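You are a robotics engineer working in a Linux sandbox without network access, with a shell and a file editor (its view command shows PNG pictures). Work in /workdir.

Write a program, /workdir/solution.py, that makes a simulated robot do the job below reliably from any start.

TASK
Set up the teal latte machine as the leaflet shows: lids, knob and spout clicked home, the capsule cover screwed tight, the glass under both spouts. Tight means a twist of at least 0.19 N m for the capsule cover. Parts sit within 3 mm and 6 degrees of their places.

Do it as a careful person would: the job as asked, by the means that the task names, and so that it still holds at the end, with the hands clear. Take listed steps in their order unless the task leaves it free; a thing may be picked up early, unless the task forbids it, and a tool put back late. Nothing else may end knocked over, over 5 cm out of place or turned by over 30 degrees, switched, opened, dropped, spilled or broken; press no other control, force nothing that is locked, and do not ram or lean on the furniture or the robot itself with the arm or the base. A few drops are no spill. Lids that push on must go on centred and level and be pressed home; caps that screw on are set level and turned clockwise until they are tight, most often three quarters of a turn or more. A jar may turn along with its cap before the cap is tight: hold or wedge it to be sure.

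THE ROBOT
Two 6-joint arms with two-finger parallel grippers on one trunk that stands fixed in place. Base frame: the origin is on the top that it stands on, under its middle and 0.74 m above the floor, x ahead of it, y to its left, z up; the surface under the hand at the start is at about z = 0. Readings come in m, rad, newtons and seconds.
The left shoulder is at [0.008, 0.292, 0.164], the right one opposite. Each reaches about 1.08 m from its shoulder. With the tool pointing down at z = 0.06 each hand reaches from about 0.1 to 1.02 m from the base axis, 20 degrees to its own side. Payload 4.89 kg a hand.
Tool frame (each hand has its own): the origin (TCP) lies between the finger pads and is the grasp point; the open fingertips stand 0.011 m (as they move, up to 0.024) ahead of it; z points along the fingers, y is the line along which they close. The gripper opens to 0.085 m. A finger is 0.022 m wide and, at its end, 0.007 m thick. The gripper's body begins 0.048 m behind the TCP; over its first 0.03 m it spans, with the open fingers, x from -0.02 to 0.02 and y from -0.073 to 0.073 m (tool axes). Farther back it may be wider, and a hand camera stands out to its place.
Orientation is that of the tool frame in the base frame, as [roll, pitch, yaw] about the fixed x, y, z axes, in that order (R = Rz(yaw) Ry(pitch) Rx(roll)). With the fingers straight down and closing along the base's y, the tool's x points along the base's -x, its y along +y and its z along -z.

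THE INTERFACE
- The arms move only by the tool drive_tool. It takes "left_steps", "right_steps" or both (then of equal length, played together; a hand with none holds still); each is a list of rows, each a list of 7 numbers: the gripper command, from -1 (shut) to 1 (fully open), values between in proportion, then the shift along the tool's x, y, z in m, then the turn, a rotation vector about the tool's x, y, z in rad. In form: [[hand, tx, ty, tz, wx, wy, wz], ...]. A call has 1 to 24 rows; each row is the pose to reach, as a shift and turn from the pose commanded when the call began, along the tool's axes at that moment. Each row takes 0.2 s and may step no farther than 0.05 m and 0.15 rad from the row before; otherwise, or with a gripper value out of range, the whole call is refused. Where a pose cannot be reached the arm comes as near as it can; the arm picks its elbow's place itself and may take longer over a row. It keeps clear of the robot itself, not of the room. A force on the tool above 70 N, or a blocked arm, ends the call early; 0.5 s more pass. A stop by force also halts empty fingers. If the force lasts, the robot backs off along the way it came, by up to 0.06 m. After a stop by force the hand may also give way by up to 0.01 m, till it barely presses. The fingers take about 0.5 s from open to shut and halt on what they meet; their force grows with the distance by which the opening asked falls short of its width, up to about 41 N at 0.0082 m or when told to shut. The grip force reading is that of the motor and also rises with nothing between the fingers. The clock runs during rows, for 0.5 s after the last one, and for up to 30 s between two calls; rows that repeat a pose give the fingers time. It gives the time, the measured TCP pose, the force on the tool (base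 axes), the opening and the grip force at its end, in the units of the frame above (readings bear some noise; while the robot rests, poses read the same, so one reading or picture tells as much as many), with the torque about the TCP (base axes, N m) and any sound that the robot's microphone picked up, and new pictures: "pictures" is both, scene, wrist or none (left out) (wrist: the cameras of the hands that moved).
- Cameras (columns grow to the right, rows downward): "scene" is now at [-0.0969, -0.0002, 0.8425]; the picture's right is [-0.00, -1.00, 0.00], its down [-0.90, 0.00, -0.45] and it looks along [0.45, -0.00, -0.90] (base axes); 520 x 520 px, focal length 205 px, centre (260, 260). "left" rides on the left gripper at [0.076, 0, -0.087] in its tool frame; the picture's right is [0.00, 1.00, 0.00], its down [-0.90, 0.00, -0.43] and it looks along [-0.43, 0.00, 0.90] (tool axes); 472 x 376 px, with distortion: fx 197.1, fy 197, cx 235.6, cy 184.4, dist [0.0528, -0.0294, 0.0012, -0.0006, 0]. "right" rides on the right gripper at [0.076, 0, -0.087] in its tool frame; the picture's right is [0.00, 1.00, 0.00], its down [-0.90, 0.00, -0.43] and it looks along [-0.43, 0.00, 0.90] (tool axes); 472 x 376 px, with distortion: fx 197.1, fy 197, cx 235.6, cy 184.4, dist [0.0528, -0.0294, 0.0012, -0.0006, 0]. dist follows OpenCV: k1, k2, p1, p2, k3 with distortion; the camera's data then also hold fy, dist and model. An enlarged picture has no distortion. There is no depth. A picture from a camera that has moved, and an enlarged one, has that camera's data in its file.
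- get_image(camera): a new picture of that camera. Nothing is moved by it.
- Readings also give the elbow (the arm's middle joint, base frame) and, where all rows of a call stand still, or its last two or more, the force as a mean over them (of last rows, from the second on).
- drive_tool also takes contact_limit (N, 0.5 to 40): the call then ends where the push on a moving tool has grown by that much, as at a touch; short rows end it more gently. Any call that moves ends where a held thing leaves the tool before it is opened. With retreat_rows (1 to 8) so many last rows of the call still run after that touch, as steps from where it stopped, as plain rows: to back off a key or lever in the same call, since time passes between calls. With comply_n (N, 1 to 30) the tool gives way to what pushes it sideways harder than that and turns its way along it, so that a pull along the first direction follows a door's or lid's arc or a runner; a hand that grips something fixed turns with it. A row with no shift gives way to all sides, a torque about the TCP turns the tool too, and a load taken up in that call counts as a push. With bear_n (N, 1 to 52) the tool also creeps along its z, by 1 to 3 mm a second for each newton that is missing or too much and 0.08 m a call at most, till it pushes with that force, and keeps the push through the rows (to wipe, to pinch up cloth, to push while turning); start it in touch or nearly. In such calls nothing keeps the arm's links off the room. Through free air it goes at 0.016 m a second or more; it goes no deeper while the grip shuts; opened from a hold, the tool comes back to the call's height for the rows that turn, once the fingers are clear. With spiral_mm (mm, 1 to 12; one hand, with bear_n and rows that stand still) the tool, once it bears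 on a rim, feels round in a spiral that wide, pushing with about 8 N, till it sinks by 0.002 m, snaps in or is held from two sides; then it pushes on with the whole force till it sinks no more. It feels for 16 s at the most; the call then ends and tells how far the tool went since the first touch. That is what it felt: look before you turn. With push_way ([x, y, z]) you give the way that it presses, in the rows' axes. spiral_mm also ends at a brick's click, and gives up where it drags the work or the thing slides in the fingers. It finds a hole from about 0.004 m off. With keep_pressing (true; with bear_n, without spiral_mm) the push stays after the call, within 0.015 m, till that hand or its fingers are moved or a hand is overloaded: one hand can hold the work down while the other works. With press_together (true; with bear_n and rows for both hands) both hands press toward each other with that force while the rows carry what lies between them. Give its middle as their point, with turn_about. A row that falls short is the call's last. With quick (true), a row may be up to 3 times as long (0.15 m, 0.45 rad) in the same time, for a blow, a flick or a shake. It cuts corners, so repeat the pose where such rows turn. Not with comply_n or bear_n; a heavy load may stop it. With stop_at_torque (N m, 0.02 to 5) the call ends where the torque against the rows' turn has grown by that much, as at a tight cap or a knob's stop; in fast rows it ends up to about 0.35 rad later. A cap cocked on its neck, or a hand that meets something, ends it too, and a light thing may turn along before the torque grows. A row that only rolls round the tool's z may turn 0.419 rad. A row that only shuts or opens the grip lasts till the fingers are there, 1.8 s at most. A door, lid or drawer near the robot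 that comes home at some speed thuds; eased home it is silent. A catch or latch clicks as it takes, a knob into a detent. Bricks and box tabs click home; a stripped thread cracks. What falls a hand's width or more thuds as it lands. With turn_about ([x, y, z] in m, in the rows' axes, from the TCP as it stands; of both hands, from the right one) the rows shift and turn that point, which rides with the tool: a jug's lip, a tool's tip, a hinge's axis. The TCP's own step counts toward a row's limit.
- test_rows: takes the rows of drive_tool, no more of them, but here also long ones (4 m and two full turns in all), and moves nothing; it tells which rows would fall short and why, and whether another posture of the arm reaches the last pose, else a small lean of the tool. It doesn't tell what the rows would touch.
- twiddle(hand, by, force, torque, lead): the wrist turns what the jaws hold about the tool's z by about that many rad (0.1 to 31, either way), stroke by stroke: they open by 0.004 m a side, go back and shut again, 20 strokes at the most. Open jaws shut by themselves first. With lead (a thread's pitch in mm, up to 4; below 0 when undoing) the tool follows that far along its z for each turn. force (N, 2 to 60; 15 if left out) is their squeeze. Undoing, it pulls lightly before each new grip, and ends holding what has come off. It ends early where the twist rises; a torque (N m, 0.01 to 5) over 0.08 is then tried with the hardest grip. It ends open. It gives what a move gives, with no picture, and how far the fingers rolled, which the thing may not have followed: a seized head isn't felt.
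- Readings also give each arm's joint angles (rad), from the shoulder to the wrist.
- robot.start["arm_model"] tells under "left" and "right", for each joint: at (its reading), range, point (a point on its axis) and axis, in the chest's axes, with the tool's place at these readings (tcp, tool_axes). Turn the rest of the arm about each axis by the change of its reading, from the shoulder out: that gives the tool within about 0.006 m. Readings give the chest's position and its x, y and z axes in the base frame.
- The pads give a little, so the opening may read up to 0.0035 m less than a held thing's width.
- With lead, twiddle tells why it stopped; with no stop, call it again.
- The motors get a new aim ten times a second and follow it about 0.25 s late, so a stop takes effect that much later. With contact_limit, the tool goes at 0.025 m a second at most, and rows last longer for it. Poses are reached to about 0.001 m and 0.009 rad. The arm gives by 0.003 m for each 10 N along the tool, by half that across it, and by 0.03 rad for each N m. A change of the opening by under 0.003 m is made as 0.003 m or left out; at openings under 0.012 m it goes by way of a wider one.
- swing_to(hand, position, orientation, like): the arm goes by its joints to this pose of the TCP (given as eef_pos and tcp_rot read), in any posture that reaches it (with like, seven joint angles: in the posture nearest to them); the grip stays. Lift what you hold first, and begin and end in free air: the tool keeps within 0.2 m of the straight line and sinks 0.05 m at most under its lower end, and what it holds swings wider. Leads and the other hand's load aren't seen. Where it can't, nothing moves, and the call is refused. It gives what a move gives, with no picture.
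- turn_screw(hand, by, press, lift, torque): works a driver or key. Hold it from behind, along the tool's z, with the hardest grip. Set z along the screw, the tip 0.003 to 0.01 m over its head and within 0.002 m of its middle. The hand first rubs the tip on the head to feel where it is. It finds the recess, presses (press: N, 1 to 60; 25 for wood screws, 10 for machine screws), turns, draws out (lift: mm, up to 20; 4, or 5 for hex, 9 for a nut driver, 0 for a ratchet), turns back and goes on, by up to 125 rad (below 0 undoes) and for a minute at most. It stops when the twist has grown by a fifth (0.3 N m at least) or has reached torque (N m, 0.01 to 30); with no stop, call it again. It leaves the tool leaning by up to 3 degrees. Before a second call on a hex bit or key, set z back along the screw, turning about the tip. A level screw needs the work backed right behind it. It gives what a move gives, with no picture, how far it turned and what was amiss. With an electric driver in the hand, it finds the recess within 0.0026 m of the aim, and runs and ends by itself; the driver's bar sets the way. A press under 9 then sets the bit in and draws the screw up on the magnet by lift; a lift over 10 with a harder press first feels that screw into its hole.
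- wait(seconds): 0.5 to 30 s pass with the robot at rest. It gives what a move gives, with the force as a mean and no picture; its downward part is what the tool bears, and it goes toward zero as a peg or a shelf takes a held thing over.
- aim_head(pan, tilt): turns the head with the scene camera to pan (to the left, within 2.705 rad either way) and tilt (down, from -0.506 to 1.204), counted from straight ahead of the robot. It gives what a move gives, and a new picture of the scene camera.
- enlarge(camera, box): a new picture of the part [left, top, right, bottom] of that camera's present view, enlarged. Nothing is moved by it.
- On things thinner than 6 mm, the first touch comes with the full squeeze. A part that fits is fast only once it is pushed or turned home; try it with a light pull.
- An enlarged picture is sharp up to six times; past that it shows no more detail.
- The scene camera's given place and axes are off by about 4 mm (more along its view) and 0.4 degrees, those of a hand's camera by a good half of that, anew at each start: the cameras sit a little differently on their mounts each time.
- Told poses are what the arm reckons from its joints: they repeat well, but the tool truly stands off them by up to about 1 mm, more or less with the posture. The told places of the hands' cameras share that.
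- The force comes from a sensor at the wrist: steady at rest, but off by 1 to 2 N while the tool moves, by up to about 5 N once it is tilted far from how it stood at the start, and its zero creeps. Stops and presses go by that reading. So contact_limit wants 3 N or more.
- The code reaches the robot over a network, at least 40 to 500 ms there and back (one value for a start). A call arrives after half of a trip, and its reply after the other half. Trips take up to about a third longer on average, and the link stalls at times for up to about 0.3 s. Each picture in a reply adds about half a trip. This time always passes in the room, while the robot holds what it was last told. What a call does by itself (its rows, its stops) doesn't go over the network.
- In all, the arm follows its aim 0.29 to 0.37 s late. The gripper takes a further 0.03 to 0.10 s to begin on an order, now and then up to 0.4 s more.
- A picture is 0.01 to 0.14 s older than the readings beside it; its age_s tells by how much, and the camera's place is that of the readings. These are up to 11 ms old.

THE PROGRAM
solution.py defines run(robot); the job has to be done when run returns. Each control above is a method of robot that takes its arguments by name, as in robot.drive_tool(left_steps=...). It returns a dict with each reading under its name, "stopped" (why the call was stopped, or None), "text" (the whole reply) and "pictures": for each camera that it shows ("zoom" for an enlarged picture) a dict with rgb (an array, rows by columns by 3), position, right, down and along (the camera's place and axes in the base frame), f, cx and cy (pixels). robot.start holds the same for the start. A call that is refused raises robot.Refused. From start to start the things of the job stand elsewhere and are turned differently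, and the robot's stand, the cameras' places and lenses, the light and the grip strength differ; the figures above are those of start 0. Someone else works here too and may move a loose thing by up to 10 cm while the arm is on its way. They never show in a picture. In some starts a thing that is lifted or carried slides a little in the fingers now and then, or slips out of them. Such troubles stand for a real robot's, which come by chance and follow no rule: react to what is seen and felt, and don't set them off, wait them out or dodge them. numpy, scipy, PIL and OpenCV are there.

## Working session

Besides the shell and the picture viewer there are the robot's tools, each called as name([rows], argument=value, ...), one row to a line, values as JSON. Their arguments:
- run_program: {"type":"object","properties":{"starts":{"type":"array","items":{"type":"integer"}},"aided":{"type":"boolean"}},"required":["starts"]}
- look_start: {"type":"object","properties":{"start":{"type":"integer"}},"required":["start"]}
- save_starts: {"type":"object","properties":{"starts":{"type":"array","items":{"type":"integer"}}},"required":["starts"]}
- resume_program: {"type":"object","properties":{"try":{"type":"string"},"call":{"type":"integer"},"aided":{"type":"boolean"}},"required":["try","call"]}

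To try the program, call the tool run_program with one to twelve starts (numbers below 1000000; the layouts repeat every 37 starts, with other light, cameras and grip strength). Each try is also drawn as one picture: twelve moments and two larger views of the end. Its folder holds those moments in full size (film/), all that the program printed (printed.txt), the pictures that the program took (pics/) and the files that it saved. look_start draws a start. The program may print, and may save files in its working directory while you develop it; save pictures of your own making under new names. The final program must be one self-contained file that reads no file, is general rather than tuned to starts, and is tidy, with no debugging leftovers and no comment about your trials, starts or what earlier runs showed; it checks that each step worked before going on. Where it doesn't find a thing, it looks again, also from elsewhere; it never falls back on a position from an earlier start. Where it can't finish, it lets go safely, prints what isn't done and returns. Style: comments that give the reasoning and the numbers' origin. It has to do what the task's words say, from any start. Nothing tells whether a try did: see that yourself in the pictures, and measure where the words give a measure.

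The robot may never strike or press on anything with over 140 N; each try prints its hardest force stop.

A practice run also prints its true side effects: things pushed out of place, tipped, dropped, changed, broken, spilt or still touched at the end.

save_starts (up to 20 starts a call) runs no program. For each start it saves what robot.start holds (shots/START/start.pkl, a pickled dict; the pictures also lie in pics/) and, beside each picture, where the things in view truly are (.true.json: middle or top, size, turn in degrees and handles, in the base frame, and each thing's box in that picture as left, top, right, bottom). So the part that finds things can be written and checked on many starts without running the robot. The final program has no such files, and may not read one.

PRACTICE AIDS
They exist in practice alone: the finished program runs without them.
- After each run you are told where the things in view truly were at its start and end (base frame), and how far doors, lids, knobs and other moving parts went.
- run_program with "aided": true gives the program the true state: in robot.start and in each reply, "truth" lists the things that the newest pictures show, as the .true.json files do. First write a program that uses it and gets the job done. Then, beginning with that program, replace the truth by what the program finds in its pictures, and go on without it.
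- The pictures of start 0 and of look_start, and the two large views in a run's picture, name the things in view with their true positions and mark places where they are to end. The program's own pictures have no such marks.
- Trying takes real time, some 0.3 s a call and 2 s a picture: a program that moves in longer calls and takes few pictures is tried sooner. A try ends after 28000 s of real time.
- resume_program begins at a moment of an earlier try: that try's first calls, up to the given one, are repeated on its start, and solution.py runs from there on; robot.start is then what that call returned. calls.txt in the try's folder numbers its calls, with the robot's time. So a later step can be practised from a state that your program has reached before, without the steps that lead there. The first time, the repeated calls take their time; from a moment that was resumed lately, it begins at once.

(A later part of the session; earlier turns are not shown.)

```bash
cd /workdir && grep -v "review\|^        \|whole\|search\|spoutyaw" runs/033_start314/trace.txt | awk '/^#14[0-9] t=/{p=1} /^#21[0-9] t=/{p=0} p' | cut -c1-260 | head -50; echo ......; grep -v "review\|^        \|whole\|search\|spoutyaw" runs/033_start314/trace.txt | awk '/^#71[0-9] t=/{p=1} /^#87[0-9] t=/{p=0} p' | cut -c1-200 | grep -v "measure" | head -80
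```

```text
#145 t=339 == detour drip grid
#145 t=339 == take drip grid [left cost 14.5 tilt -30 w 74 BENCH]
    #149 measure drip grid met 0.97 moved [0.63 0.88 0.41] [ 0.   -0.01 -0.11] vs truth [-0.08 -0.19  0.41] 0.1
    #151 t=386 drive_tool left p=[ 99.7 -33.5  49.3] F=[ 1.  -0.7 -1. ] M=[0.13 0.13 0.06] w=85.0 ff=0.1 left hand out of reach, approached as far as the arm can: row 2 (row 2: the arm would meet the robot's body; short by 0.008 m and 0.0 rad)
#151 t=386 == lose drip grid 
>>> Trouble: the fingers met something on their way down to the drip grid.
#151 t=386 == back_off
    #158 identify drip grid -> 0.85 drip grid [100.11 -26.27   0.  ] lean 0 vs truth [ 0.11 -0.27  0.  ] 0.0
#158 t=391 == detour drip grid
#158 t=391 == take drip grid [left cost 15.1 tilt -30 w 74 BENCH]
    #161 measure drip grid met 0.97 moved [-0.26  0.16  0.26] [-0.   -0.    0.05] vs truth [-0.16 -0.11  0.26] 0.1
    #163 t=432 drive_tool left p=[100.3 -33.5  47.3] F=[ 1.  -0.4 -1. ] M=[0.1  0.12 0.06] w=84.8 ff=0.0 left hand out of reach, approached as far as the arm can: row 2 (row 2: the arm would meet the robot's body; short by 0.005 m and 0.0 rad)
#163 t=432 == lose drip grid 
>>> Trouble: the fingers met something on their way down to the drip grid.
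#163 t=432 == back_off
    #170 identify drip grid -> 0.85 drip grid [100.01 -26.22   0.  ] lean 0 vs truth [ 0.01 -0.22  0.  ] 0.1
#170 t=437 == detour drip grid
#170 t=437 == take drip grid [left cost 17.7 tilt 30 w 74 BENCH]
    #174 measure drip grid met 0.84 moved [-0.03 -0.42  0.24] [ 0.01 -0.01  0.13] vs truth [-0.02 -0.64  0.24] 0.2
    #176 t=484 drive_tool left p=[100.5 -34.   38.5] F=[ 1.4 -0.7  0.1] M=[0.05 0.21 0.1 ] w=84.8 ff=0.1 left hand out of reach, approached as far as the arm can: row 3 (row 3: the arm would meet the robot's body; short by 0.008 m and 0.0 rad)
#176 t=484 == lose drip grid 
>>> Trouble: the fingers met something on their way down to the drip grid.
#176 t=484 == back_off
    #185 identify drip grid -> 0.67 drip grid [ 99.91 -26.49   0.  ] lean 0 vs truth [-0.09 -0.49  0.  ] 0.1
#185 t=489 == detour drip grid
#185 t=489 == take drip grid [left cost 18.5 tilt 30 w 74 BENCH]
    #188 measure drip grid met 0.82 moved [ 0.17 -0.17  0.03] [ 0.   -0.01  0.17] vs truth [ 0.09 -0.65  0.03] 0.3
    #190 t=534 drive_tool left p=[100.4 -33.3  43.7] F=[ 1.2 -0.2 -0.3] M=[0.03 0.14 0.07] w=84.8 ff=0.1 left hand out of reach, approached as far as the arm can: row 3 (row 3: the arm would meet the robot's body; short by 0.013 m and 0.0 rad)
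#190 t=534 == lose drip grid 
>>> Trouble: the fingers met something on their way down to the drip grid.
#190 t=534 == back_off
    #198 identify drip grid -> 0.66 drip grid [100.05 -26.83   0.  ] lean 0 vs truth [ 0.05 -0.83  0.  ] 0.2
#198 t=539 == detour drip grid
#198 t=539 == take drip grid [left cost 21.0 tilt -30 w 74 BENCH]
    #202 measure drip grid met 0.97 moved [-0.    0.6   0.24] [ 0.   -0.01 -0.19] vs truth [ 0.05 -0.22  0.24] 0.1
    #204 t=587 drive_tool left p=[100.6 -33.5  48.6] F=[ 1.3 -0.8 -0.5] M=[0.08 0.16 0.05] w=84.8 ff=0.0 left hand out of reach, approached as far as the arm can: row 2 (row 2: the arm would meet the robot's body; short by 0.007 m and 0.0 rad)
#204 t=587 == lose drip grid 
>>> Trouble: the fingers met something on their way down to the drip grid.
#204 t=587 == back_off
    #211 identify drip grid -> 0.85 drip grid [ 99.9  -26.19   0.  ] lean 0 vs truth [-0.1  -0.19  0.  ] 0.1
......
#714 t=1752 == lose drip grid 
>>> sabotage failed the drip grid does not show where it was
#716 t=1752 == put_right
#716 t=1752 == go_and_see right drip grid  
    #719 GRID met 0.91 off [ -3.45 -13.07   2.92] lean 6.3 | true [ -3.06 -13.14   3.  ] tilt 7 tray [ -0.06 -13.35   0.  ]
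#719 t=1766 == take glass [left cost 7.6 tilt -60 w 52]
#733 t=1820 == put_right
#733 t=1820 == go_and_see right drip grid  
    #736 GRID met 0.90 off [ -3.44 -13.     3.  ] lean 6.2 | true [ -3.06 -13.14   3.  ] tilt 7 tray [ -0.06 -13.35   0.  ]
#736 t=1835 == hand_on glass [left cost 7.6 tilt -60 w 52] 
#736 t=1835 == put glass [left cost 8.8 tilt -60 w 52]
    #744 t=1872 drive_tool left p=[198.5 -11.7 103. ] F=[-0.2 -0.1 -0.2] M=[ 0.15  0.09 -0.04] w=52.0 ff=36.1 stopped in row 9 (left hand): TOUCH
    glass: load - goal [-26.97  -1.59   2.34] F=[-0.2 -0.1 -0.2]
>>> Trouble: the left hand was stopped in row 9 (left hand): the force on the tool changed by as much as was asked.
#744 t=1872 == back_off
#748 t=1877 == put_right
#748 t=1877 == go_and_see right drip grid  
    #752 GRID met 0.90 off [-3.75 -0.48  3.03] lean 6.3 | true [-3.15 -0.1   3.  ] tilt 7 tray [-0.15 -0.31  0.  ]
#752 t=1901 == hand_on glass [left cost 7.6 tilt -60 w 52] 
#752 t=1901 == put glass [left cost 13.0 tilt -60 w 52]
#758 t=1933 == lose machine 
>>> Trouble: the machine does not show where it was.
#758 t=1933 == back_off
    #762 identify machine -> 0.49 machine [282.64 -16.53  -0.41] lean 0 vs truth [-1.36  1.47 -0.41] 0.2
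#762 t=1939 == put_right
#762 t=1939 == go_and_see right drip grid  
    #766 GRID met 0.89 off [-3.65 -0.76  3.58] lean 5.4 | true [-3.15 -0.1   3.  ] tilt 7 tray [-0.15 -0.31  0.  ]
#766 t=1962 == hand_on glass [left cost 7.6 tilt -60 w 52] 
#766 t=1962 == parking left
#766 t=1962 == set_down left 
    #772 t=1982 drive_tool left p=[463.9 274.   53.8] F=[ 1.5 -1.4  0. ] M=[0.17 0.03 0.13] w=50.4 ff=36.0 stopped in row 11 (left hand): TOUCH
>>> TRUTH MOVED latte glass [0.475, 0.277, 0.043] -> [0.455, 0.27, 0.038] tilt 0
#776 t=1987 == lose glass 
    #778 identify glass -> 0.76 glass [455.07 270.43   0.  ] lean 0 vs truth [0.07 0.43 0.  ] 0.0
#778 t=1987 == put_right
#778 t=1987 == go_and_see right drip grid  
    #781 GRID met 0.89 off [-3.75 -1.05  4.03] lean 6.3 | true [-3.15 -0.1   3.  ] tilt 7 tray [-0.15 -0.31  0.  ]
#781 t=2001 == take glass [left cost 11.3 tilt -52 w 52]
#799 t=2051 == put_right
#799 t=2051 == go_and_see right drip grid  
    #803 GRID met 0.89 off [-3.72 -0.8   3.6 ] lean 5.7 | true [-3.15 -0.1   3.  ] tilt 7 tray [-0.15 -0.31  0.  ]
#803 t=2068 == hand_on glass [left cost 11.3 tilt -52 w 52] 
#803 t=2068 == put glass [left cost 9.9 tilt -52 w 52]
    #811 t=2108 drive_tool left p=[169.7 -15.4 105.9] F=[-0.3 -0.1 -0.3] M=[ 0.16  0.05 -0.05] w=52.8 ff=38.6 stopped in row 6 (left hand): TOUCH
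    glass: load - goal [-56.81  -3.95   3.65] F=[-0.3 -0.1 -0.3]
>>> Trouble: the left hand was stopped in row 6 (left hand): the force on the tool changed by as much as was asked.
#811 t=2108 == back_off
#815 t=2113 == put_right
#815 t=2113 == go_and_see right drip grid  
    #819 GRID met 0.88 off [-4.13  0.18  2.94] lean 5.7 | true [-3.15 -0.1   3.  ] tilt 7 tray [-0.15 -0.31  0.  ]
#819 t=2143 == hand_on glass [left cost 11.3 tilt -52 w 52] 
#819 t=2143 == put glass [left cost 12.1 tilt -52 w 52]
    #827 t=2178 drive_tool left p=[168.7 -17.1  99.5] F=[-0.5 -0.1 -0.5] M=[0.15 0.   0.  ] w=51.2 ff=41.9 stopped in row 6 (left hand): TOUCH
    glass: load - goal [-55.65  -4.79   3.79] F=[-0.5 -0.1 -0.5]
>>> Trouble: the left hand was stopped in row 6 (left hand): the force on the tool changed by as much as was asked.
#827 t=2178 == back_off
#831 t=2182 == put_right
#831 t=2182 == go_and_see right drip grid  
    #835 GRID met 0.88 off [-3.82  0.32  2.89] lean 6.0 | true [-3.08  0.9   3.  ] tilt 7 tray [-0.15 -0.31  0.  ]
#835 t=2204 == hand_on glass [left cost 11.3 tilt -52 w 52] 
#835 t=2204 == parking left
#835 t=2204 == set_down left 
    #841 t=2224 drive_tool left p=[461.1 273.9  50.3] F=[ 1.3 -0.7 -0.9] M=[ 0.2  -0.04  0.07] w=50.4 ff=37.2 stopped in row 7 (left hand): TOUCH
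#846 t=2229 == put_right
#846 t=2229 == go_and_see right drip grid  
    #849 GRID met 0.87 off [-3.76  0.56  2.5 ] lean 5.6 | true [-3.08  0.9   3.  ] tilt 7 tray [-0.15 -0.31  0.  ]
#849 t=2241 == take glass [left cost 15.5 tilt -45 w 52]
#866 t=2289 == put_right
#866 t=2289 == go_and_see right drip grid  
    #869 GRID met 0.85 off [-3.78  1.64  2.89] lean 6.5 | true [-3.08  0.9   3.  ] tilt 7 tray [-0.15 -0.31  0.  ]
#869 t=2304 == hand_on glass [left cost 15.5 tilt -45 w 52] 
#869 t=2304 == put glass [left cost 14.0 tilt -45 w 52]
    #877 t=2344 drive_tool left p=[177.  -17.2 109.5] F=[-0.6  0.8  2.5] M=[ 0.   -0.13 -0.12] w=52.8 ff=41.1 stopped in row 6 (left hand): TOUCH
    glass: load - goal [-50.21  -3.73   5.07] F=[-0.6  0.8  2.5]
>>> Trouble: the left hand was stopped in row 6 (left hand): the force on the tool changed by as much as was asked.
```

```bash
cd /workdir && grep -v "review\|^        \|whole\|search\|spoutyaw" runs/033_start304/trace.txt | awk '/^#16[0-9] t=/{p=1} /^#24[0-9] t=/{p=0} p' | cut -c1-230 | head -40; echo .....;  grep -v "review\|^        \|search\|spoutyaw" runs/033_start308/trace.txt | awk '/^#13[0-9] t=/{p=1} /^#17[0-9] t=/{p=0} p' | cut -c1-230 | head -30
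```

```text
#161 t=364 == hand_on drip grid [left cost 7.4 tilt 26 w 56] 
#161 t=364 == put drip grid [left cost 7.0 tilt 26 w 56]
    #167 measure_load drip grid met 0.72 moved [-2.68 -0.09 -1.6 ] [-5.24 -0.03  0.1 ] vs truth [-1.71 -0.14  3.88] -0.1
    #172 t=417 drive_tool left p=[228.4 -21.2  56.4] F=[-4.   0.   0.2] M=[-0.03  0.11  0.13] w=55.9 ff=33.1 stopped in row 9 (left hand): TOUCH
    #173 measure_load drip grid met 0.82 moved [0.9  0.04 1.96] [5.04 0.1  0.06] vs truth [-0.23  0.27  4.02] -0.1
    #180 t=430 drive_tool left p=[230.5 -20.2  56.8] F=[-4.4 -0.7  0.4] M=[0.01 0.14 0.14] w=55.9 ff=33.6 stopped in row 9 (left hand): TOUCH
    drip grid: load - goal [ 0.34 -0.07  1.95] F=[-4.4 -0.7  0.4]
#182 t=435 == finish left drip grid 
#183 t=435 == go_and_see left drip grid  
    #185 check drip grid met 0.85 moved [2.08 0.33 3.77] [4.79 0.21 0.4 ] vs truth [1.12 0.87 3.37] -0.5
    #185 check drip grid met 0.93 moved [2.32 0.43 3.19] [ 5.41 -0.17  0.37] vs truth [1.36 0.98 2.79] -0.6
>>> Trouble: the drip grid does not sit in its place.
#185 t=438 == back_off
#194 t=438 == take drip grid [right cost 5.7 tilt 26 w 56]
    #199 measure drip grid met 0.89 moved [-1.42 -0.51  0.57] [-0.13  0.4   0.15] vs truth [-0.06  0.47  3.36] -0.4
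    #202 measure drip grid met 0.88 moved [ 0.12 -0.1   0.17] [-0.01  0.08 -0.01] vs truth [0.06 0.37 3.52] -0.4
    #209 measure_load drip grid met 0.67 moved [ 2.32  0.29 -0.99] [-1.38  0.33  0.38] vs truth [ 2.14 -0.15  2.21] 0.7
#216 t=477 == hand_on drip grid [right cost 5.7 tilt 26 w 56] 
#216 t=477 == put drip grid [right cost 4.0 tilt 26 w 56]
    #219 measure_load drip grid met 0.69 moved [ 1.24 -0.66 -1.29] [-0.73 -0.26 -0.03] vs truth [ 2.92 -1.21 -0.68] 0.5
    #226 t=500 drive_tool right p=[233.1 -19.6  62.4] F=[ 0.2 -0.7  2.7] M=[0.12 0.23 0.04] w=55.9 ff=33.8 stopped in row 6 (right hand): TOUCH
    #227 measure_load drip grid met 0.74 moved [-0.   -0.02 -0.08] [-0.06 -0.07  0.04] vs truth [ 3.37 -1.27 -0.42] 0.2
    #234 t=512 drive_tool right p=[233.3 -19.1  62.1] F=[ 0.8 -0.9  2.6] M=[0.14 0.24 0.04] w=55.9 ff=33.5 stopped in row 7 (right hand): TOUCH
    #235 measure_load drip grid met 0.75 moved [0.02 0.   0.04] [ 0.06 -0.06  0.03] vs truth [ 3.52 -0.4  -0.74] 0.6
    #242 t=524 drive_tool right p=[233.  -19.9  62.4] F=[ 0.9 -0.6  2.7] M=[0.13 0.26 0.04] w=55.9 ff=33.8 stopped in row 7 (right hand): TOUCH
    #243 measure_load drip grid met 0.75 moved [ 0.01 -0.03 -0.08] [-0.08 -0.06  0.  ] vs truth [ 3.42 -1.15 -1.36] 0.6
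    #248 t=534 drive_tool right p=[234.8 -19.6  62.3] F=[ 0.9 -0.5  2.8] M=[0.11 0.23 0.03] w=55.9 ff=33.8 stopped in row 8 (right hand): TOUCH
    #249 measure_load drip grid met 0.87 moved [-3.61  0.8   1.9 ] [0.32 0.3  0.  ] vs truth [-0.68 -0.13  1.2 ] 0.6
    #256 t=546 drive_tool right p=[236.9 -20.5  56.8] F=[ 0.5 -0.4  3. ] M=[0.12 0.25 0.03] w=55.9 ff=33.8 stopped in row 9 (right hand): TOUCH
    drip grid: load - goal [-0.49 -0.22  1.04] F=[ 0.5 -0.4  3. ]
#258 t=550 == finish right drip grid 
    #259 check drip grid met 0.87 moved [-0.74 -0.    0.92] [ 0.35  0.06 -0.48] vs truth [-0.74 -0.14  0.65] 0.0
#266 t=550 == take water tank [left cost 2.3 tilt 0 w 54]
    #270 measure water tank met 0.85 moved [ 0.33 -1.42 -0.08] [-0.02  0.13  0.  ] vs truth [ 0.54  0.21 -0.4 ] -0.2
    #273 measure water tank met 0.77 moved [-0.04  0.16  0.33] [-0.02  0.09  0.4 ] vs truth [0.42 0.51 0.01] 0.2
    #276 measure_load water tank met 0.69 moved [0.69 0.02 0.48] [-0.01  0.17 -0.09] vs truth [ 0.49  0.46 -0.44] 0.1
#285 t=577 == hand_on water tank [left cost 2.3 tilt 0 w 54] 
#285 t=577 == put water tank [left cost 1.4 tilt 0 w 54]
    #288 measure_load water tank met 0.76 moved [0.17 0.34 0.25] [-0.08 -0.01 -0.24] vs truth [0.71 0.4  0.52] -0.5
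    #295 t=606 drive_tool left p=[323.3  75.9 140.7] F=[0.  0.  0.3] M=[-0.03 -0.03  0.02] w=54.0 ff=32.7 stopped in row 16 (left hand): TOUCH
.....
#132 t=289 == hand_on drip grid [right cost 4.6 tilt 26 w 56] 
#132 t=289 == put drip grid [right cost 3.4 tilt 26 w 56]
    #135 measure_load drip grid met 0.80 moved [-0.03 -0.37 -0.18] [-0.15 -0.01 -0.09] vs truth [-0.35 -0.9   0.76] 0.6
    #136 whole met 0.59 x [ 0.4  -0.36 -0.13  0.01 -0.01 -0.26]
    #136 whole met 0.67 x [ 0.1   0.5   0.57 -0.03 -0.03  0.07]
    #136 whole met 0.67 x [ 0.1   0.5   0.56 -0.03 -0.03  0.07]
    #136 whole met 0.63 x [ 0.49 -0.13 -0.    0.03  0.01 -0.69]
    #142 t=322 drive_tool right p=[286.   99.6  58.1] F=[ 0.5 -0.6 -0.5] M=[0.04 0.06 0.06] w=56.0 ff=45.3 stopped in row 9 (right hand): TOUCH
    #143 measure_load drip grid met 0.90 moved [-1.31  0.34  1.76] [ 1.88 -0.05  0.07] vs truth [-2.31 -0.56  2.25] 0.3
    #145 t=326 drive_tool right p=[287.1 100.2  64.7] F=[-1.  -0.7 -0.2] M=[ 0.06 -0.02  0.01] w=56.0 ff=45.1 stopped in row 3 (right hand): TOUCH
    drip grid: load - goal [-1.65  0.55 10.39] F=[-1.  -0.7 -0.2]
>>> Trouble: the right hand was stopped in row 3 (right hand): the force on the tool changed by as much as was asked.
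#145 t=326 == back_off
#155 t=331 == hand_on drip grid [right cost 4.6 tilt 26 w 56] 
#155 t=331 == put drip grid [right cost 5.2 tilt 26 w 56]
    #157 measure_load drip grid met 0.81 moved [0.06 0.01 0.01] [-0.07  0.05 -0.03] vs truth [-2.33 -0.19  1.66] -0.2
    #158 whole met 0.59 x [ 0.13 -0.41 -0.09  0.02 -0.   -0.09]
    #158 whole met 0.65 x [ 0.04  0.65  0.48 -0.03 -0.03 -0.  ]
    #158 whole met 0.65 x [ 0.04  0.65  0.47 -0.03 -0.03 -0.  ]
    #158 whole met 0.64 x [ 0.3   0.01  0.09  0.03  0.03 -0.7 ]
    #163 t=353 drive_tool right p=[286.9  99.6  56.2] F=[-3.5 -0.4  1.2] M=[0.05 0.04 0.03] w=56.0 ff=45.2 stopped in row 9 (right hand): TOUCH
    drip grid: load - goal [-0.32 -0.44  2.35] F=[-3.5 -0.4  1.2]
#165 t=358 == finish right drip grid 
    #166 check drip grid met 0.86 moved [-0.68 -0.4   0.83] [ 0.43 -0.03 -0.13] vs truth [-1.62 -0.83  0.84] 0.1
```

```bash
cd /workdir && ls && wc -l src/* && cat tools/build.py && ls runs | tail -30
```

```text
data
dev
pics
runs
shots
solution.py
src
start0
tools
    96 src/a_geom.py
   162 src/b_shape.py
   293 src/c_kit.py
   255 src/d_view.py
   314 src/e_find.py
   232 src/f_arm.py
   267 src/g_cell.py
   297 src/h_plan.py
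   258 src/i_look.py
   427 src/j_job.py
  2601 total
import sys,glob
parts=sorted(glob.glob('/workdir/src/*.py'))+['/workdir/dev/%s.py'%n for n in sys.argv[1:]]
open('/workdir/solution.py','w').write(''.join(open(p).read() for p in parts))
compile(open('/workdir/solution.py').read(),'solution.py','exec')
print('built',sum(1 for _ in open('/workdir/solution.py')),'lines')
025_start259
025_start260
025_start261
025_start262
025_start263
025_start264
025_start265
025_start266
025_start267
025_start268
025_start269
025_start270
026_start296
026_start297
026_start301
026_start303
026_start304
026_start306
027_start304
027_start308
028_start304
028_start308
029_start304
030_start304
031_start304
032_start304
033_start304
033_start308
033_start309
033_start314
```

```bash
cd /workdir && cat src/j_job.py
```

```text
# ---------------------------------------------------------------- the job

# Where a part lands on its seat's rim, it is tried at these offsets (m), in steps smaller than the tightest fit.
# The fingers centre it between them, so it is likelier to be off along the pads (x).
PECKS = sorted(((.9 * MM * (i + j % 2 / 2), .8 * MM * j) for i in range(-5, 5) for j in range(-3, 4)),
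               key=lambda peck: math.hypot(peck[0] / 1.6, peck[1]))[:40]


class Job(Surveyor):

    # --- measuring

    def measure(self, hand, part, afresh=False):
        """Put a loose part's place right by a close look, or give it up if it isn't there."""
        pose = self.places[part]
        view = self.look(hand, apply(pose, part.shape.hull))
        view.places = without(self.places, part)
        # The tube, where it stands just in front of the lens, hides a whole part.
        if visible(view, part.shape, pose) < .2:
            return
        if afresh:
            # From some sides it can't be told which way a lying part's mouth points.
            lying = [attitude for attitude in self.attitudes([part]) if fallen(attitude[1])]
            _, _, self.places[part] = identify(view, lying, (part, pose))
            if lean_of(inv(pose) @ self.places[part]) > 30 * DEG:
                raise Trouble(f'the {part.name} lies otherwise than it seemed')
        self.places[part], met = locate(view, part, pose)
        # The earlier look was good to 4 mm. A part that has been moved may still fit with some of its edges.
        if met < .45 or norm((middle_of(part, self.places[part]) - middle_of(part, pose))[:3, 3]) > 8 * MM:
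            self.lose(part, pose)
            raise Trouble(f'the {part.name} does not show where it was')

    def measure_load(self, hand):
        """See how the load sits in the fingers, where it may have slid. If the picture doesn't tell, touch will."""
        part, pose = hand.load[0], hand.load_pose
        view = self.look(hand, apply(pose, part.shape.hull), .02)
        pads = hand.pose @ shift(z=fingertip(hand.width) - 7 * MM)
        found, met = seek(view, part.shape, pose, BY_ITS_HEAD if part in IN_BLOCK else IN_HAND, pads)
        if met > .4 and visible(view, part.shape, pose) > .5:
            hand.load = part, inv(hand.pose) @ found

    def close_in(self, view, parts, pose):
        """Put a pose on the machine right by fitting the machine and these parts on it, as one body."""
        seen = inv(view.pose) @ pose
        terms = [(view, thing.shape, lambda x, there=inv(pose) @ self.places[thing]: seen @ nudge(x) @ there)
                 for thing in (MACHINE, *parts)]
        # A recess has edges only 3 mm apart in the picture, so a plain fit may settle on the wrong one.
        plain = fit(terms, AS_A_WHOLE, (5, 3, 2, 1.2, .8, .8))
        rivals = [fit(terms, AS_A_WHOLE, (2, 1.2, .8, .8), start)
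                  for start in hunt(view, MACHINE.shape, self.places[MACHINE], 2 * AS_A_WHOLE, pose)[:3]]
        x, met = max([plain] + rivals, key=lambda result: result[1] + .02 * (result is plain))
        # If the machine has been found anew in this very step, it is this picture that is poor.
        if met < .4 and not self.failures[MACHINE, len(self.seated)]:
            self.failures[MACHINE, len(self.seated)] += 1
            self.lose(MACHINE, self.places[MACHINE])
            raise Trouble('the machine does not show where it was')
        return pose @ nudge(x)

    def measure_seat(self, hand, part):
        """The seat as this camera sees it from here.

        The load is measured from the same place, so the errors of camera and arm cancel out.
        """
        host = self.places[part.host]
        reach = max(part.radius + .015, .045)
        mouth = apply(host @ part.seat, [(x, y, part.depth) for x in (-reach, reach) for y in (-reach, reach)])
        view = self.look(hand, mouth, 0)
        # By itself a dark or a clear host can mislead.
        host = self.close_in(view, self.seated, host)
        closer, met = seek(view, part.host.shape, host, WITH_PLAY, host @ part.seat, doubt=.25)
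        return self.seat_of(part, closer if met > SEEN else host)

    def measure_grid(self, view):
        """The grid's pose in the frame of its place on the machine, and the share of its edges met."""
        home = self.close_in(view, [part for part in self.seated if part not in (TRAY, GRID)], self.places[GRID])
        # The tray can only slide outwards. The grid's slots repeat every 9.5 mm.
        found, met = max((seek(view, GRID.shape, home @ shift(y=-out), JOLTED, home @ shift(0, -out, .01))
                          for out in (0, .0095, .019)), key=lambda result: result[1])
        return inv(home) @ found, met

    def measure_hole(self, hand, part, spot):
        """The hole in which a part is to wait: its own seat, if the spot lies that high, or else that in the block."""
        if spot[2, 3] > BLOCK.height:
            return self.measure_seat(hand, part)
        self.measure(hand, BLOCK)
        return self.places[BLOCK] @ IN_BLOCK[part]

    # --- taking

    def grasp(self, plan):
        part, hand, width, pose = plan.part, plan.hand, plan.grip.width, self.places[plan.part]
        self.idle(self.other(hand), [plan.rest])
        self.travel(hand, hover(part, pose, plan.tool))
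        self.jaws(hand, opened(width))
        self.measure(hand, part, afresh=fallen(pose) and lies_flat(part, pose))
        goal = self.places[part] @ plan.tool
        self.go(hand, hover(part, self.places[part], plan.tool))
        self.line(hand, goal, contact_limit=5)
        # The lowest grips leave only a millimetre under the fingers, so a touch at the very end is the bench.
        if norm(hand.pose[:3, 3] - goal[:3, 3]) > 3 * MM:
            self.lose(part, self.places[part])
            raise Trouble(f'the fingers met something on their way down to the {part.name}')
        # Someone may have moved it meanwhile, so the last look comes just before the fingers shut.
        self.measure(hand, part)
        pose = self.places[part]
        self.settle(hand, pose @ plan.tool, within=.4 * MM)
        # The capsule is thin and gets half the squeeze.
        self.jaws(hand, width - (4 * MM if part is CAPSULE else 10 * MM))
        if not hand.opening + MM < hand.width < width + 2 * MM:
            self.jaws(hand, opened(width))
            self.lose(part, pose)
            raise Trouble(f'the fingers did not meet the {part.name}')
        hand.load = part, inv(hand.pose) @ self.places.pop(part)

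    def take(self, plan):
        self.grasp(plan)
        self.go(plan.hand, hover(plan.part, plan.hand.load_pose, plan.tool), .012)
        self.measure_load(plan.hand)

    # --- placing

    def set_down(self, hand, spot):
        """Lower the load onto this spot of the bench till it touches, or into the hole there, and let go."""
        part = hand.load[0]
        self.travel(hand, hand.carrying_to(self.way_in(part, spot)[0]), .05)
        self.measure_load(hand)
        if on_bench(part, spot):
            self.go(hand, hand.carrying_to(raised(spot, 8 * MM)), 8 * MM, contact_limit=5)
            self.line(hand, hand.carrying_to(raised(spot, -.02)), 2 * MM, contact_limit=4)
        else:
            spot = standing(*self.measure_hole(hand, part, spot)[:2, 3], yaw_of(spot), spot[2, 3])
            self.insert(hand, part, spot)
        pose = kept_level(part, spot, hand.load_pose)
        try:
            self.let_go(hand)
        finally:
            self.places[part] = pose
            # What is laid on its side may roll or tip, and has to be found anew.
            if fallen(pose) or part in self.dropped:
                self.dropped.add(part)
                self.lose(part, pose)

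    def put(self, plan):
        part, hand = plan.part, plan.hand
        self.idle(self.other(hand), [plan.rest])
        # The machine may have been moved meanwhile, by up to 0.1 m.
        self.travel(hand, hand.carrying_to(self.way_in(part, self.seat_of(part) @ plan.spin)[0]), .11)
        self.measure_load(hand)
        goal = self.measure_seat(hand, part) @ plan.spin
        if part is GLASS:
            # It has only millimetres to spare over the grid's edge, and may have slid down in the fingers.
            self.go(hand, hand.carrying_to(self.way_in(part, goal)[0]), contact_limit=5)
        self.insert(hand, part, goal)
        try:
            if part is COVER:
                self.screw(hand)
            elif part.catch and plan.grip in part.grips:
                # The pads hold some 25 N along them before they slide.
                self.press(hand, 18)
        finally:
            # Whatever goes wrong now, a pull at the part would take its host along.
            self.let_go(hand)
        self.places[part] = goal
        self.finish(hand, part, shift(*self.places[MACHINE][:3, 1] * TRAY_OUT * (part is TRAY)) @ goal)

    def finish(self, hand, part, home):
        """Bring a part that has entered its seat to this pose, and check it."""
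        if part is TRAY:
            self.slide_tray(hand)
        elif part.catch and part is not COVER and not self.fast:
            # The spout may swing as the fingers let go, and once it has clicked it can't be turned any more.
            if part is SPOUT:
                self.check(hand, part, home, pressed=False)
            self.press_with_fingertips(hand, part)
        self.places[part] = home
        found = self.check(hand, part, home)
        # What looks the same turned by half counts as unturned, since further seats go by its axes.
        seat = self.places[part.host] @ part.seat
        self.places[part] = seat @ turn(z=yaw_of(inv(seat) @ found) * (part is COVER))
        self.seated.append(part)
        self.shaken |= bool(part.catch)

    def put_right(self):
        """A click can jolt the tray and the grid, which lie loose. Push the tray back, or else refit the grid.

        If something stands in the way, this waits till that has been taken away in its turn.
        """
        free = [hand for hand in self.handiest(self.places[GRID]) if not hand.load]
        for pushed in (False, True):
            if not (view := self.close_look(GRID, self.places[GRID], .03, closer=True)):
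                return
            off, met = self.measure_grid(view)
            # The grid has 1 mm of play in the tray, so at 2 mm the tray may be at its limit.
            near = np.abs(off[:2, 3]).max() < (2.5 if pushed else 2) * MM
            if met > SEEN and near and off[2, 3] < 1.5 * MM and lean_of(off) < 2.5 * DEG:
                self.shaken = False
                return
            if not pushed:
                if not (hands := [hand for hand in free if self.tray_push(hand, self.places)]):
                    return
                self.retire(self.other(hands[0]))
                self.slide_tray(hands[0])
        if len(free) == 2:
            self.shaken = False
            self.seated.remove(GRID)
            self.places[GRID] = self.places[GRID] @ off
            if met < SEEN:
                self.dropped.add(GRID)
                self.lose(GRID, self.places[GRID])
            raise Trouble('the drip grid has come out of the tray')

    def insert(self, hand, part, goal):
        """Lower the load till it lies in its seat, or on its catch. Where it meets the rim, try beside."""
        def entered():
            """The glass just stands on the grid. Other parts must be about halfway from rim to catch."""
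            slack = np.clip(.4 * (part.depth - part.catch), 2 * MM, 5 * MM) if part.depth else 5 * MM
            return hand.load_pose[2, 3] - goal[2, 3] < part.catch + slack

        # A push far from the pads would tip the part in the fingers; a thin stem may rub as it goes in.
        limit = 7 if part in (TUBE, KNOB, SPOUT) and np.hypot(*inv(hand.load[1])[:2, 3]) < .035 else 4
        for peck in PECKS[:1] * 2 + PECKS[1:] * bool(part.depth):
            _, entry, there = self.way_in(part, shift(*apply(turn(z=hand.pads_yaw), (*peck, 0))) @ goal)
            self.go(hand, hand.carrying_to(entry), 8 * MM, contact_limit=5)
            self.settle(hand, hand.carrying_to(entry), hand.load[1][:3, 3])
            self.line(hand, hand.carrying_to(raised(there, -3 * MM)), 1.5 * MM, contact_limit=limit)
            if not entered():
                self.measure_load(hand)
            if entered():
                return
            self.go(hand, raised(hand.pose, entry[2, 3] - hand.load_pose[2, 3]), 5 * MM)
        raise Trouble(f'the {part.name} does not go into its seat')

    def press(self, hand, force):
        """Push down till there is a click or this force. The arm gives, so that 3 mm add 7 N."""
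        start, free, asked = hand.pose, hand.force[2], 0
        while not self.fast and hand.force[2] - free < force and asked < (force / 2 + 3) * MM:
            asked += 3 * MM
            if self.drive(hand, [raised(hand.pose, -k * MM) for k in (1, 2, 3, 3, 3)])['stopped']:
                return
        if asked:
            # Rows count from the pose that was asked for: this only takes the strain off the arm.
            self.line(hand, raised(hand.pose, asked - (start[2, 3] - hand.pose[2, 3])), 4 * MM)

    def press_with_fingertips(self, hand, part):
        """Push a part home from above, with more than the 45 N that the stiffest catch takes."""
        way = self.fingertip_press(hand, part)
        if way is None:
            raise Trouble(f'no room to press the {part.name} home')
        self.jaws(hand, 0)
        self.travel(hand, way[0])
        for _ in range(2):
            self.go(hand, raised(way[1], 6 * MM), contact_limit=5)
            self.line(hand, raised(way[1], -4 * MM), 1.5 * MM, contact_limit=4)
            self.press(hand, 50)
            self.go(hand, way[0])
            if self.fast:
                return

    def screw(self, hand):
        """Turn the cover till it is tight: 0.3 N m, half as much again as is asked for."""
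        rolled = 0
        for _ in range(4):
            text = self.call('twiddle', hand=hand.side, by=6.3, force=25, torque=.3, lead=2)['text']
            rolled += float(re.search(r'rolled: ([-\d.]+)', text)[1])
            if 'torque asked' in text:
                break
        self.fast = 'torque asked' in text and rolled > 1.5 * math.pi
        if not self.fast:
            # Tight after less than three quarters of a turn, it sits cocked; never tight, it has missed the thread.
            self.call('twiddle', hand=hand.side, by=-min(rolled, 9) - 2, force=25, lead=-2)
            raise Trouble('the capsule cover has not run down its thread')

    def let_go(self, hand):
        if hand.load:
            self.places[hand.load[0]], hand.load = hand.load_pose, None
        self.jaws(hand, opened(hand.width + MM))
        self.go(hand, backed(hand.pose), .012)

    def slide_tray(self, hand):
        way = self.tray_push(hand, self.places)
        if way is None:
            raise Trouble('no room to push the drip tray in')
        above, before, home = way
        self.jaws(hand, 0)
        self.travel(hand, above)
        self.go(hand, before, contact_limit=5)
        self.line(hand, between(before, home, 1.12), 2.5 * MM, contact_limit=5)
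        self.go(hand, between(hand.pose, before, .3))
        self.go(hand, raised(hand.pose, .06))

    def check(self, hand, part, goal, pressed=True):
        """See that a part has stayed in its seat, if need be by a second look from elsewhere. Gives its pose."""
        if hand.opening < .01:
            self.jaws(hand, .085)
        # The cover's handle may have come to point anywhere.
        spins = part.turns[:12] if part is COVER else [np.eye(4)]
        goal = goal if pressed else raised(goal, part.catch)
        view = self.look(hand, apply(goal, part.shape.hull))
        for again in (False, True):
            view = again and self.go_and_see(hand, part, goal, .012, distance=.25) or view
            pose = max((goal @ spin for spin in spins), key=lambda pose: refit(view, part.shape, pose, LET_GO[0])[1])
            found, met = seek(view, part.shape, pose, LET_GO, middle_of(part, pose), doubt=.08)
            off = inv(goal) @ found
            # Without a click, only its height can tell that a part is past its catch. The cover has to be tight.
            past = not (part.catch and pressed) or part is not COVER and off[2, 3] < part.catch / 2
            askew = lean_of(off) if len(part.turns) > 2 else norm(rotvec(off))
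            placed = met > .4 and norm(off[:2, 3]) < 2.4 * MM and abs(off[2, 3]) < 3 * MM and askew < 4.5 * DEG
            if placed and (past or self.fast):
                return found
        if self.fast:
            print(f'The {part.name} is fast, but the pictures do not show it squarely in its place.')
            return found
        self.places[part] = found
        if met < SEEN:
            self.lose(part, goal)
        raise Trouble(f'the {part.name} does not sit in its place')

    # --- the whole job

    def back_off(self):
        """Bring a hand that is among things out into free air: up, back along itself, or out of the bay."""
        for hand in self.hands:
            space = self.space(hand)
            here = space.gaps(hand.joints, hand.width, hand.load)[0]
            if here < .015 or hand.pose[2, 3] < .12:
                lines = [chain([hand.pose, shift(*length * way) @ hand.pose], 5)[1:]
                         for way in (UP, -hand.pose[:3, 2], np.array([-1, 0, .03])) for length in (.07, .03)]
                gaps = np.array([space.gaps(hand.solve(line), hand.width, hand.load) for line in lines])
                merits = np.where(gaps.min(1) > min(here, 0) - 2 * MM, gaps.sum(1), -np.inf)
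                if np.isfinite(merits.max()):
                    self.line(hand, lines[merits.argmax()][-1], .01, contact_limit=10)

    def choose(self, part):
        """The plan that puts a part in, or that makes way for it; if need be, with both arms out of the way."""
        for _ in range(2):
            if plan := self.plan(part) or self.detour(part):
                return plan
            self.retire(*self.hands)
        return None

    def home_of(self, part):
        """Where a part that has entered its seat, and is not held, has to end; or None."""
        for spin in part.turns if part in self.places else ():
            seat = self.places[part.host] @ part.seat
            x, y, z = apply(inv(seat), self.places[part][:3, 3])
            if (abs(x) < 4 * MM and -4 * MM - TRAY_OUT * (part is TRAY) < y < 4 * MM and z < part.catch + 3 * MM
                    and norm(rotvec(inv(seat @ spin) @ self.places[part])) < 10 * DEG):
                return seat @ spin
        return None

    def hand_on(self, plan, tries):
        """Bring a load to where it was to go, by what is known now; or else set it down, to be taken afresh."""
        onward = self.plan(plan.part, plan.spot, plan) if tries < (4 if plan.part in IN_BLOCK else 2) else None
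        if onward and onward.spot is None:
            self.put(onward)
        elif onward:
            self.idle(self.other(plan.hand), [onward.rest])
            self.set_down(plan.hand, onward.spot @ onward.spin)
        elif (spot := self.parking(plan.hand)) is not None:
            self.set_down(plan.hand, spot)
        else:
            self.retire(*self.hands)
            raise Trouble(f'no room to set the {plan.part.name} down')

    def install(self, part):
        """Take a part to its seat and bring it home, setting aside what is in the way.

        If the grid turns out to have left its place, that comes first, and this part is left for later.
        """
        plan, tries, troubles, troubled, self.fast = None, 0, 0, False, False
        for _ in range(30):
            try:
                if troubled:
                    self.back_off()
                troubled = False
                self.survey(part)
                if self.shaken:
                    self.put_right()
                if plan and plan.hand.load:
                    self.hand_on(plan, tries)
                # What will not go home at the second time is taken out and put in afresh.
                elif plan and (home := self.home_of(part)) is not None and (self.fast or tries < 2):
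                    self.finish(plan.hand, part, home)
                else:
                    plan, tries = self.choose(part), 0
                    if not plan:
                        break
                    self.take(plan)
            except Trouble as trouble:
                print(f'Trouble: {trouble}.')
                troubled, tries, troubles = True, tries + 1, troubles + 1
                if plan:
                    self.failures.update([(plan.hand, plan.grip), (plan.hand, plan.part)])
                if troubles > 12 or max(self.failures[MACHINE], self.failures[part]) > 2:
                    break
            if self.unfitted()[:1] != [part]:
                return
        raise Trouble(f'the {part.name} could not be fitted')

    def wind_up(self):
        """Set down what is still held, and bring the hands clear."""
        self.wary |= bool(self.missing())
        for hand in sorted(self.hands, key=lambda hand: not hand.load):
            try:
                self.back_off()
                if hand.load and (spot := self.parking(hand)) is not None:
                    self.set_down(hand, spot)
                self.retire(hand)
            except Trouble as trouble:
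                print(f'Trouble: {trouble}.')


def run(robot):
    job = Job(robot)
    try:
        while job.unfitted():
            job.install(job.unfitted()[0])
    except Exception as trouble:
        # Whatever the reason, the hands must not be left holding something, or among the things.
        print(f'Giving up: {trouble}.')
    job.wind_up()
    left = ', '.join(part.name for part in job.unfitted())
    print(f'Not fitted: {left}.' if left else 'The latte machine is set up.')
    if job.shaken:
        print('The drip tray and the grid may have slid out of place.')
```

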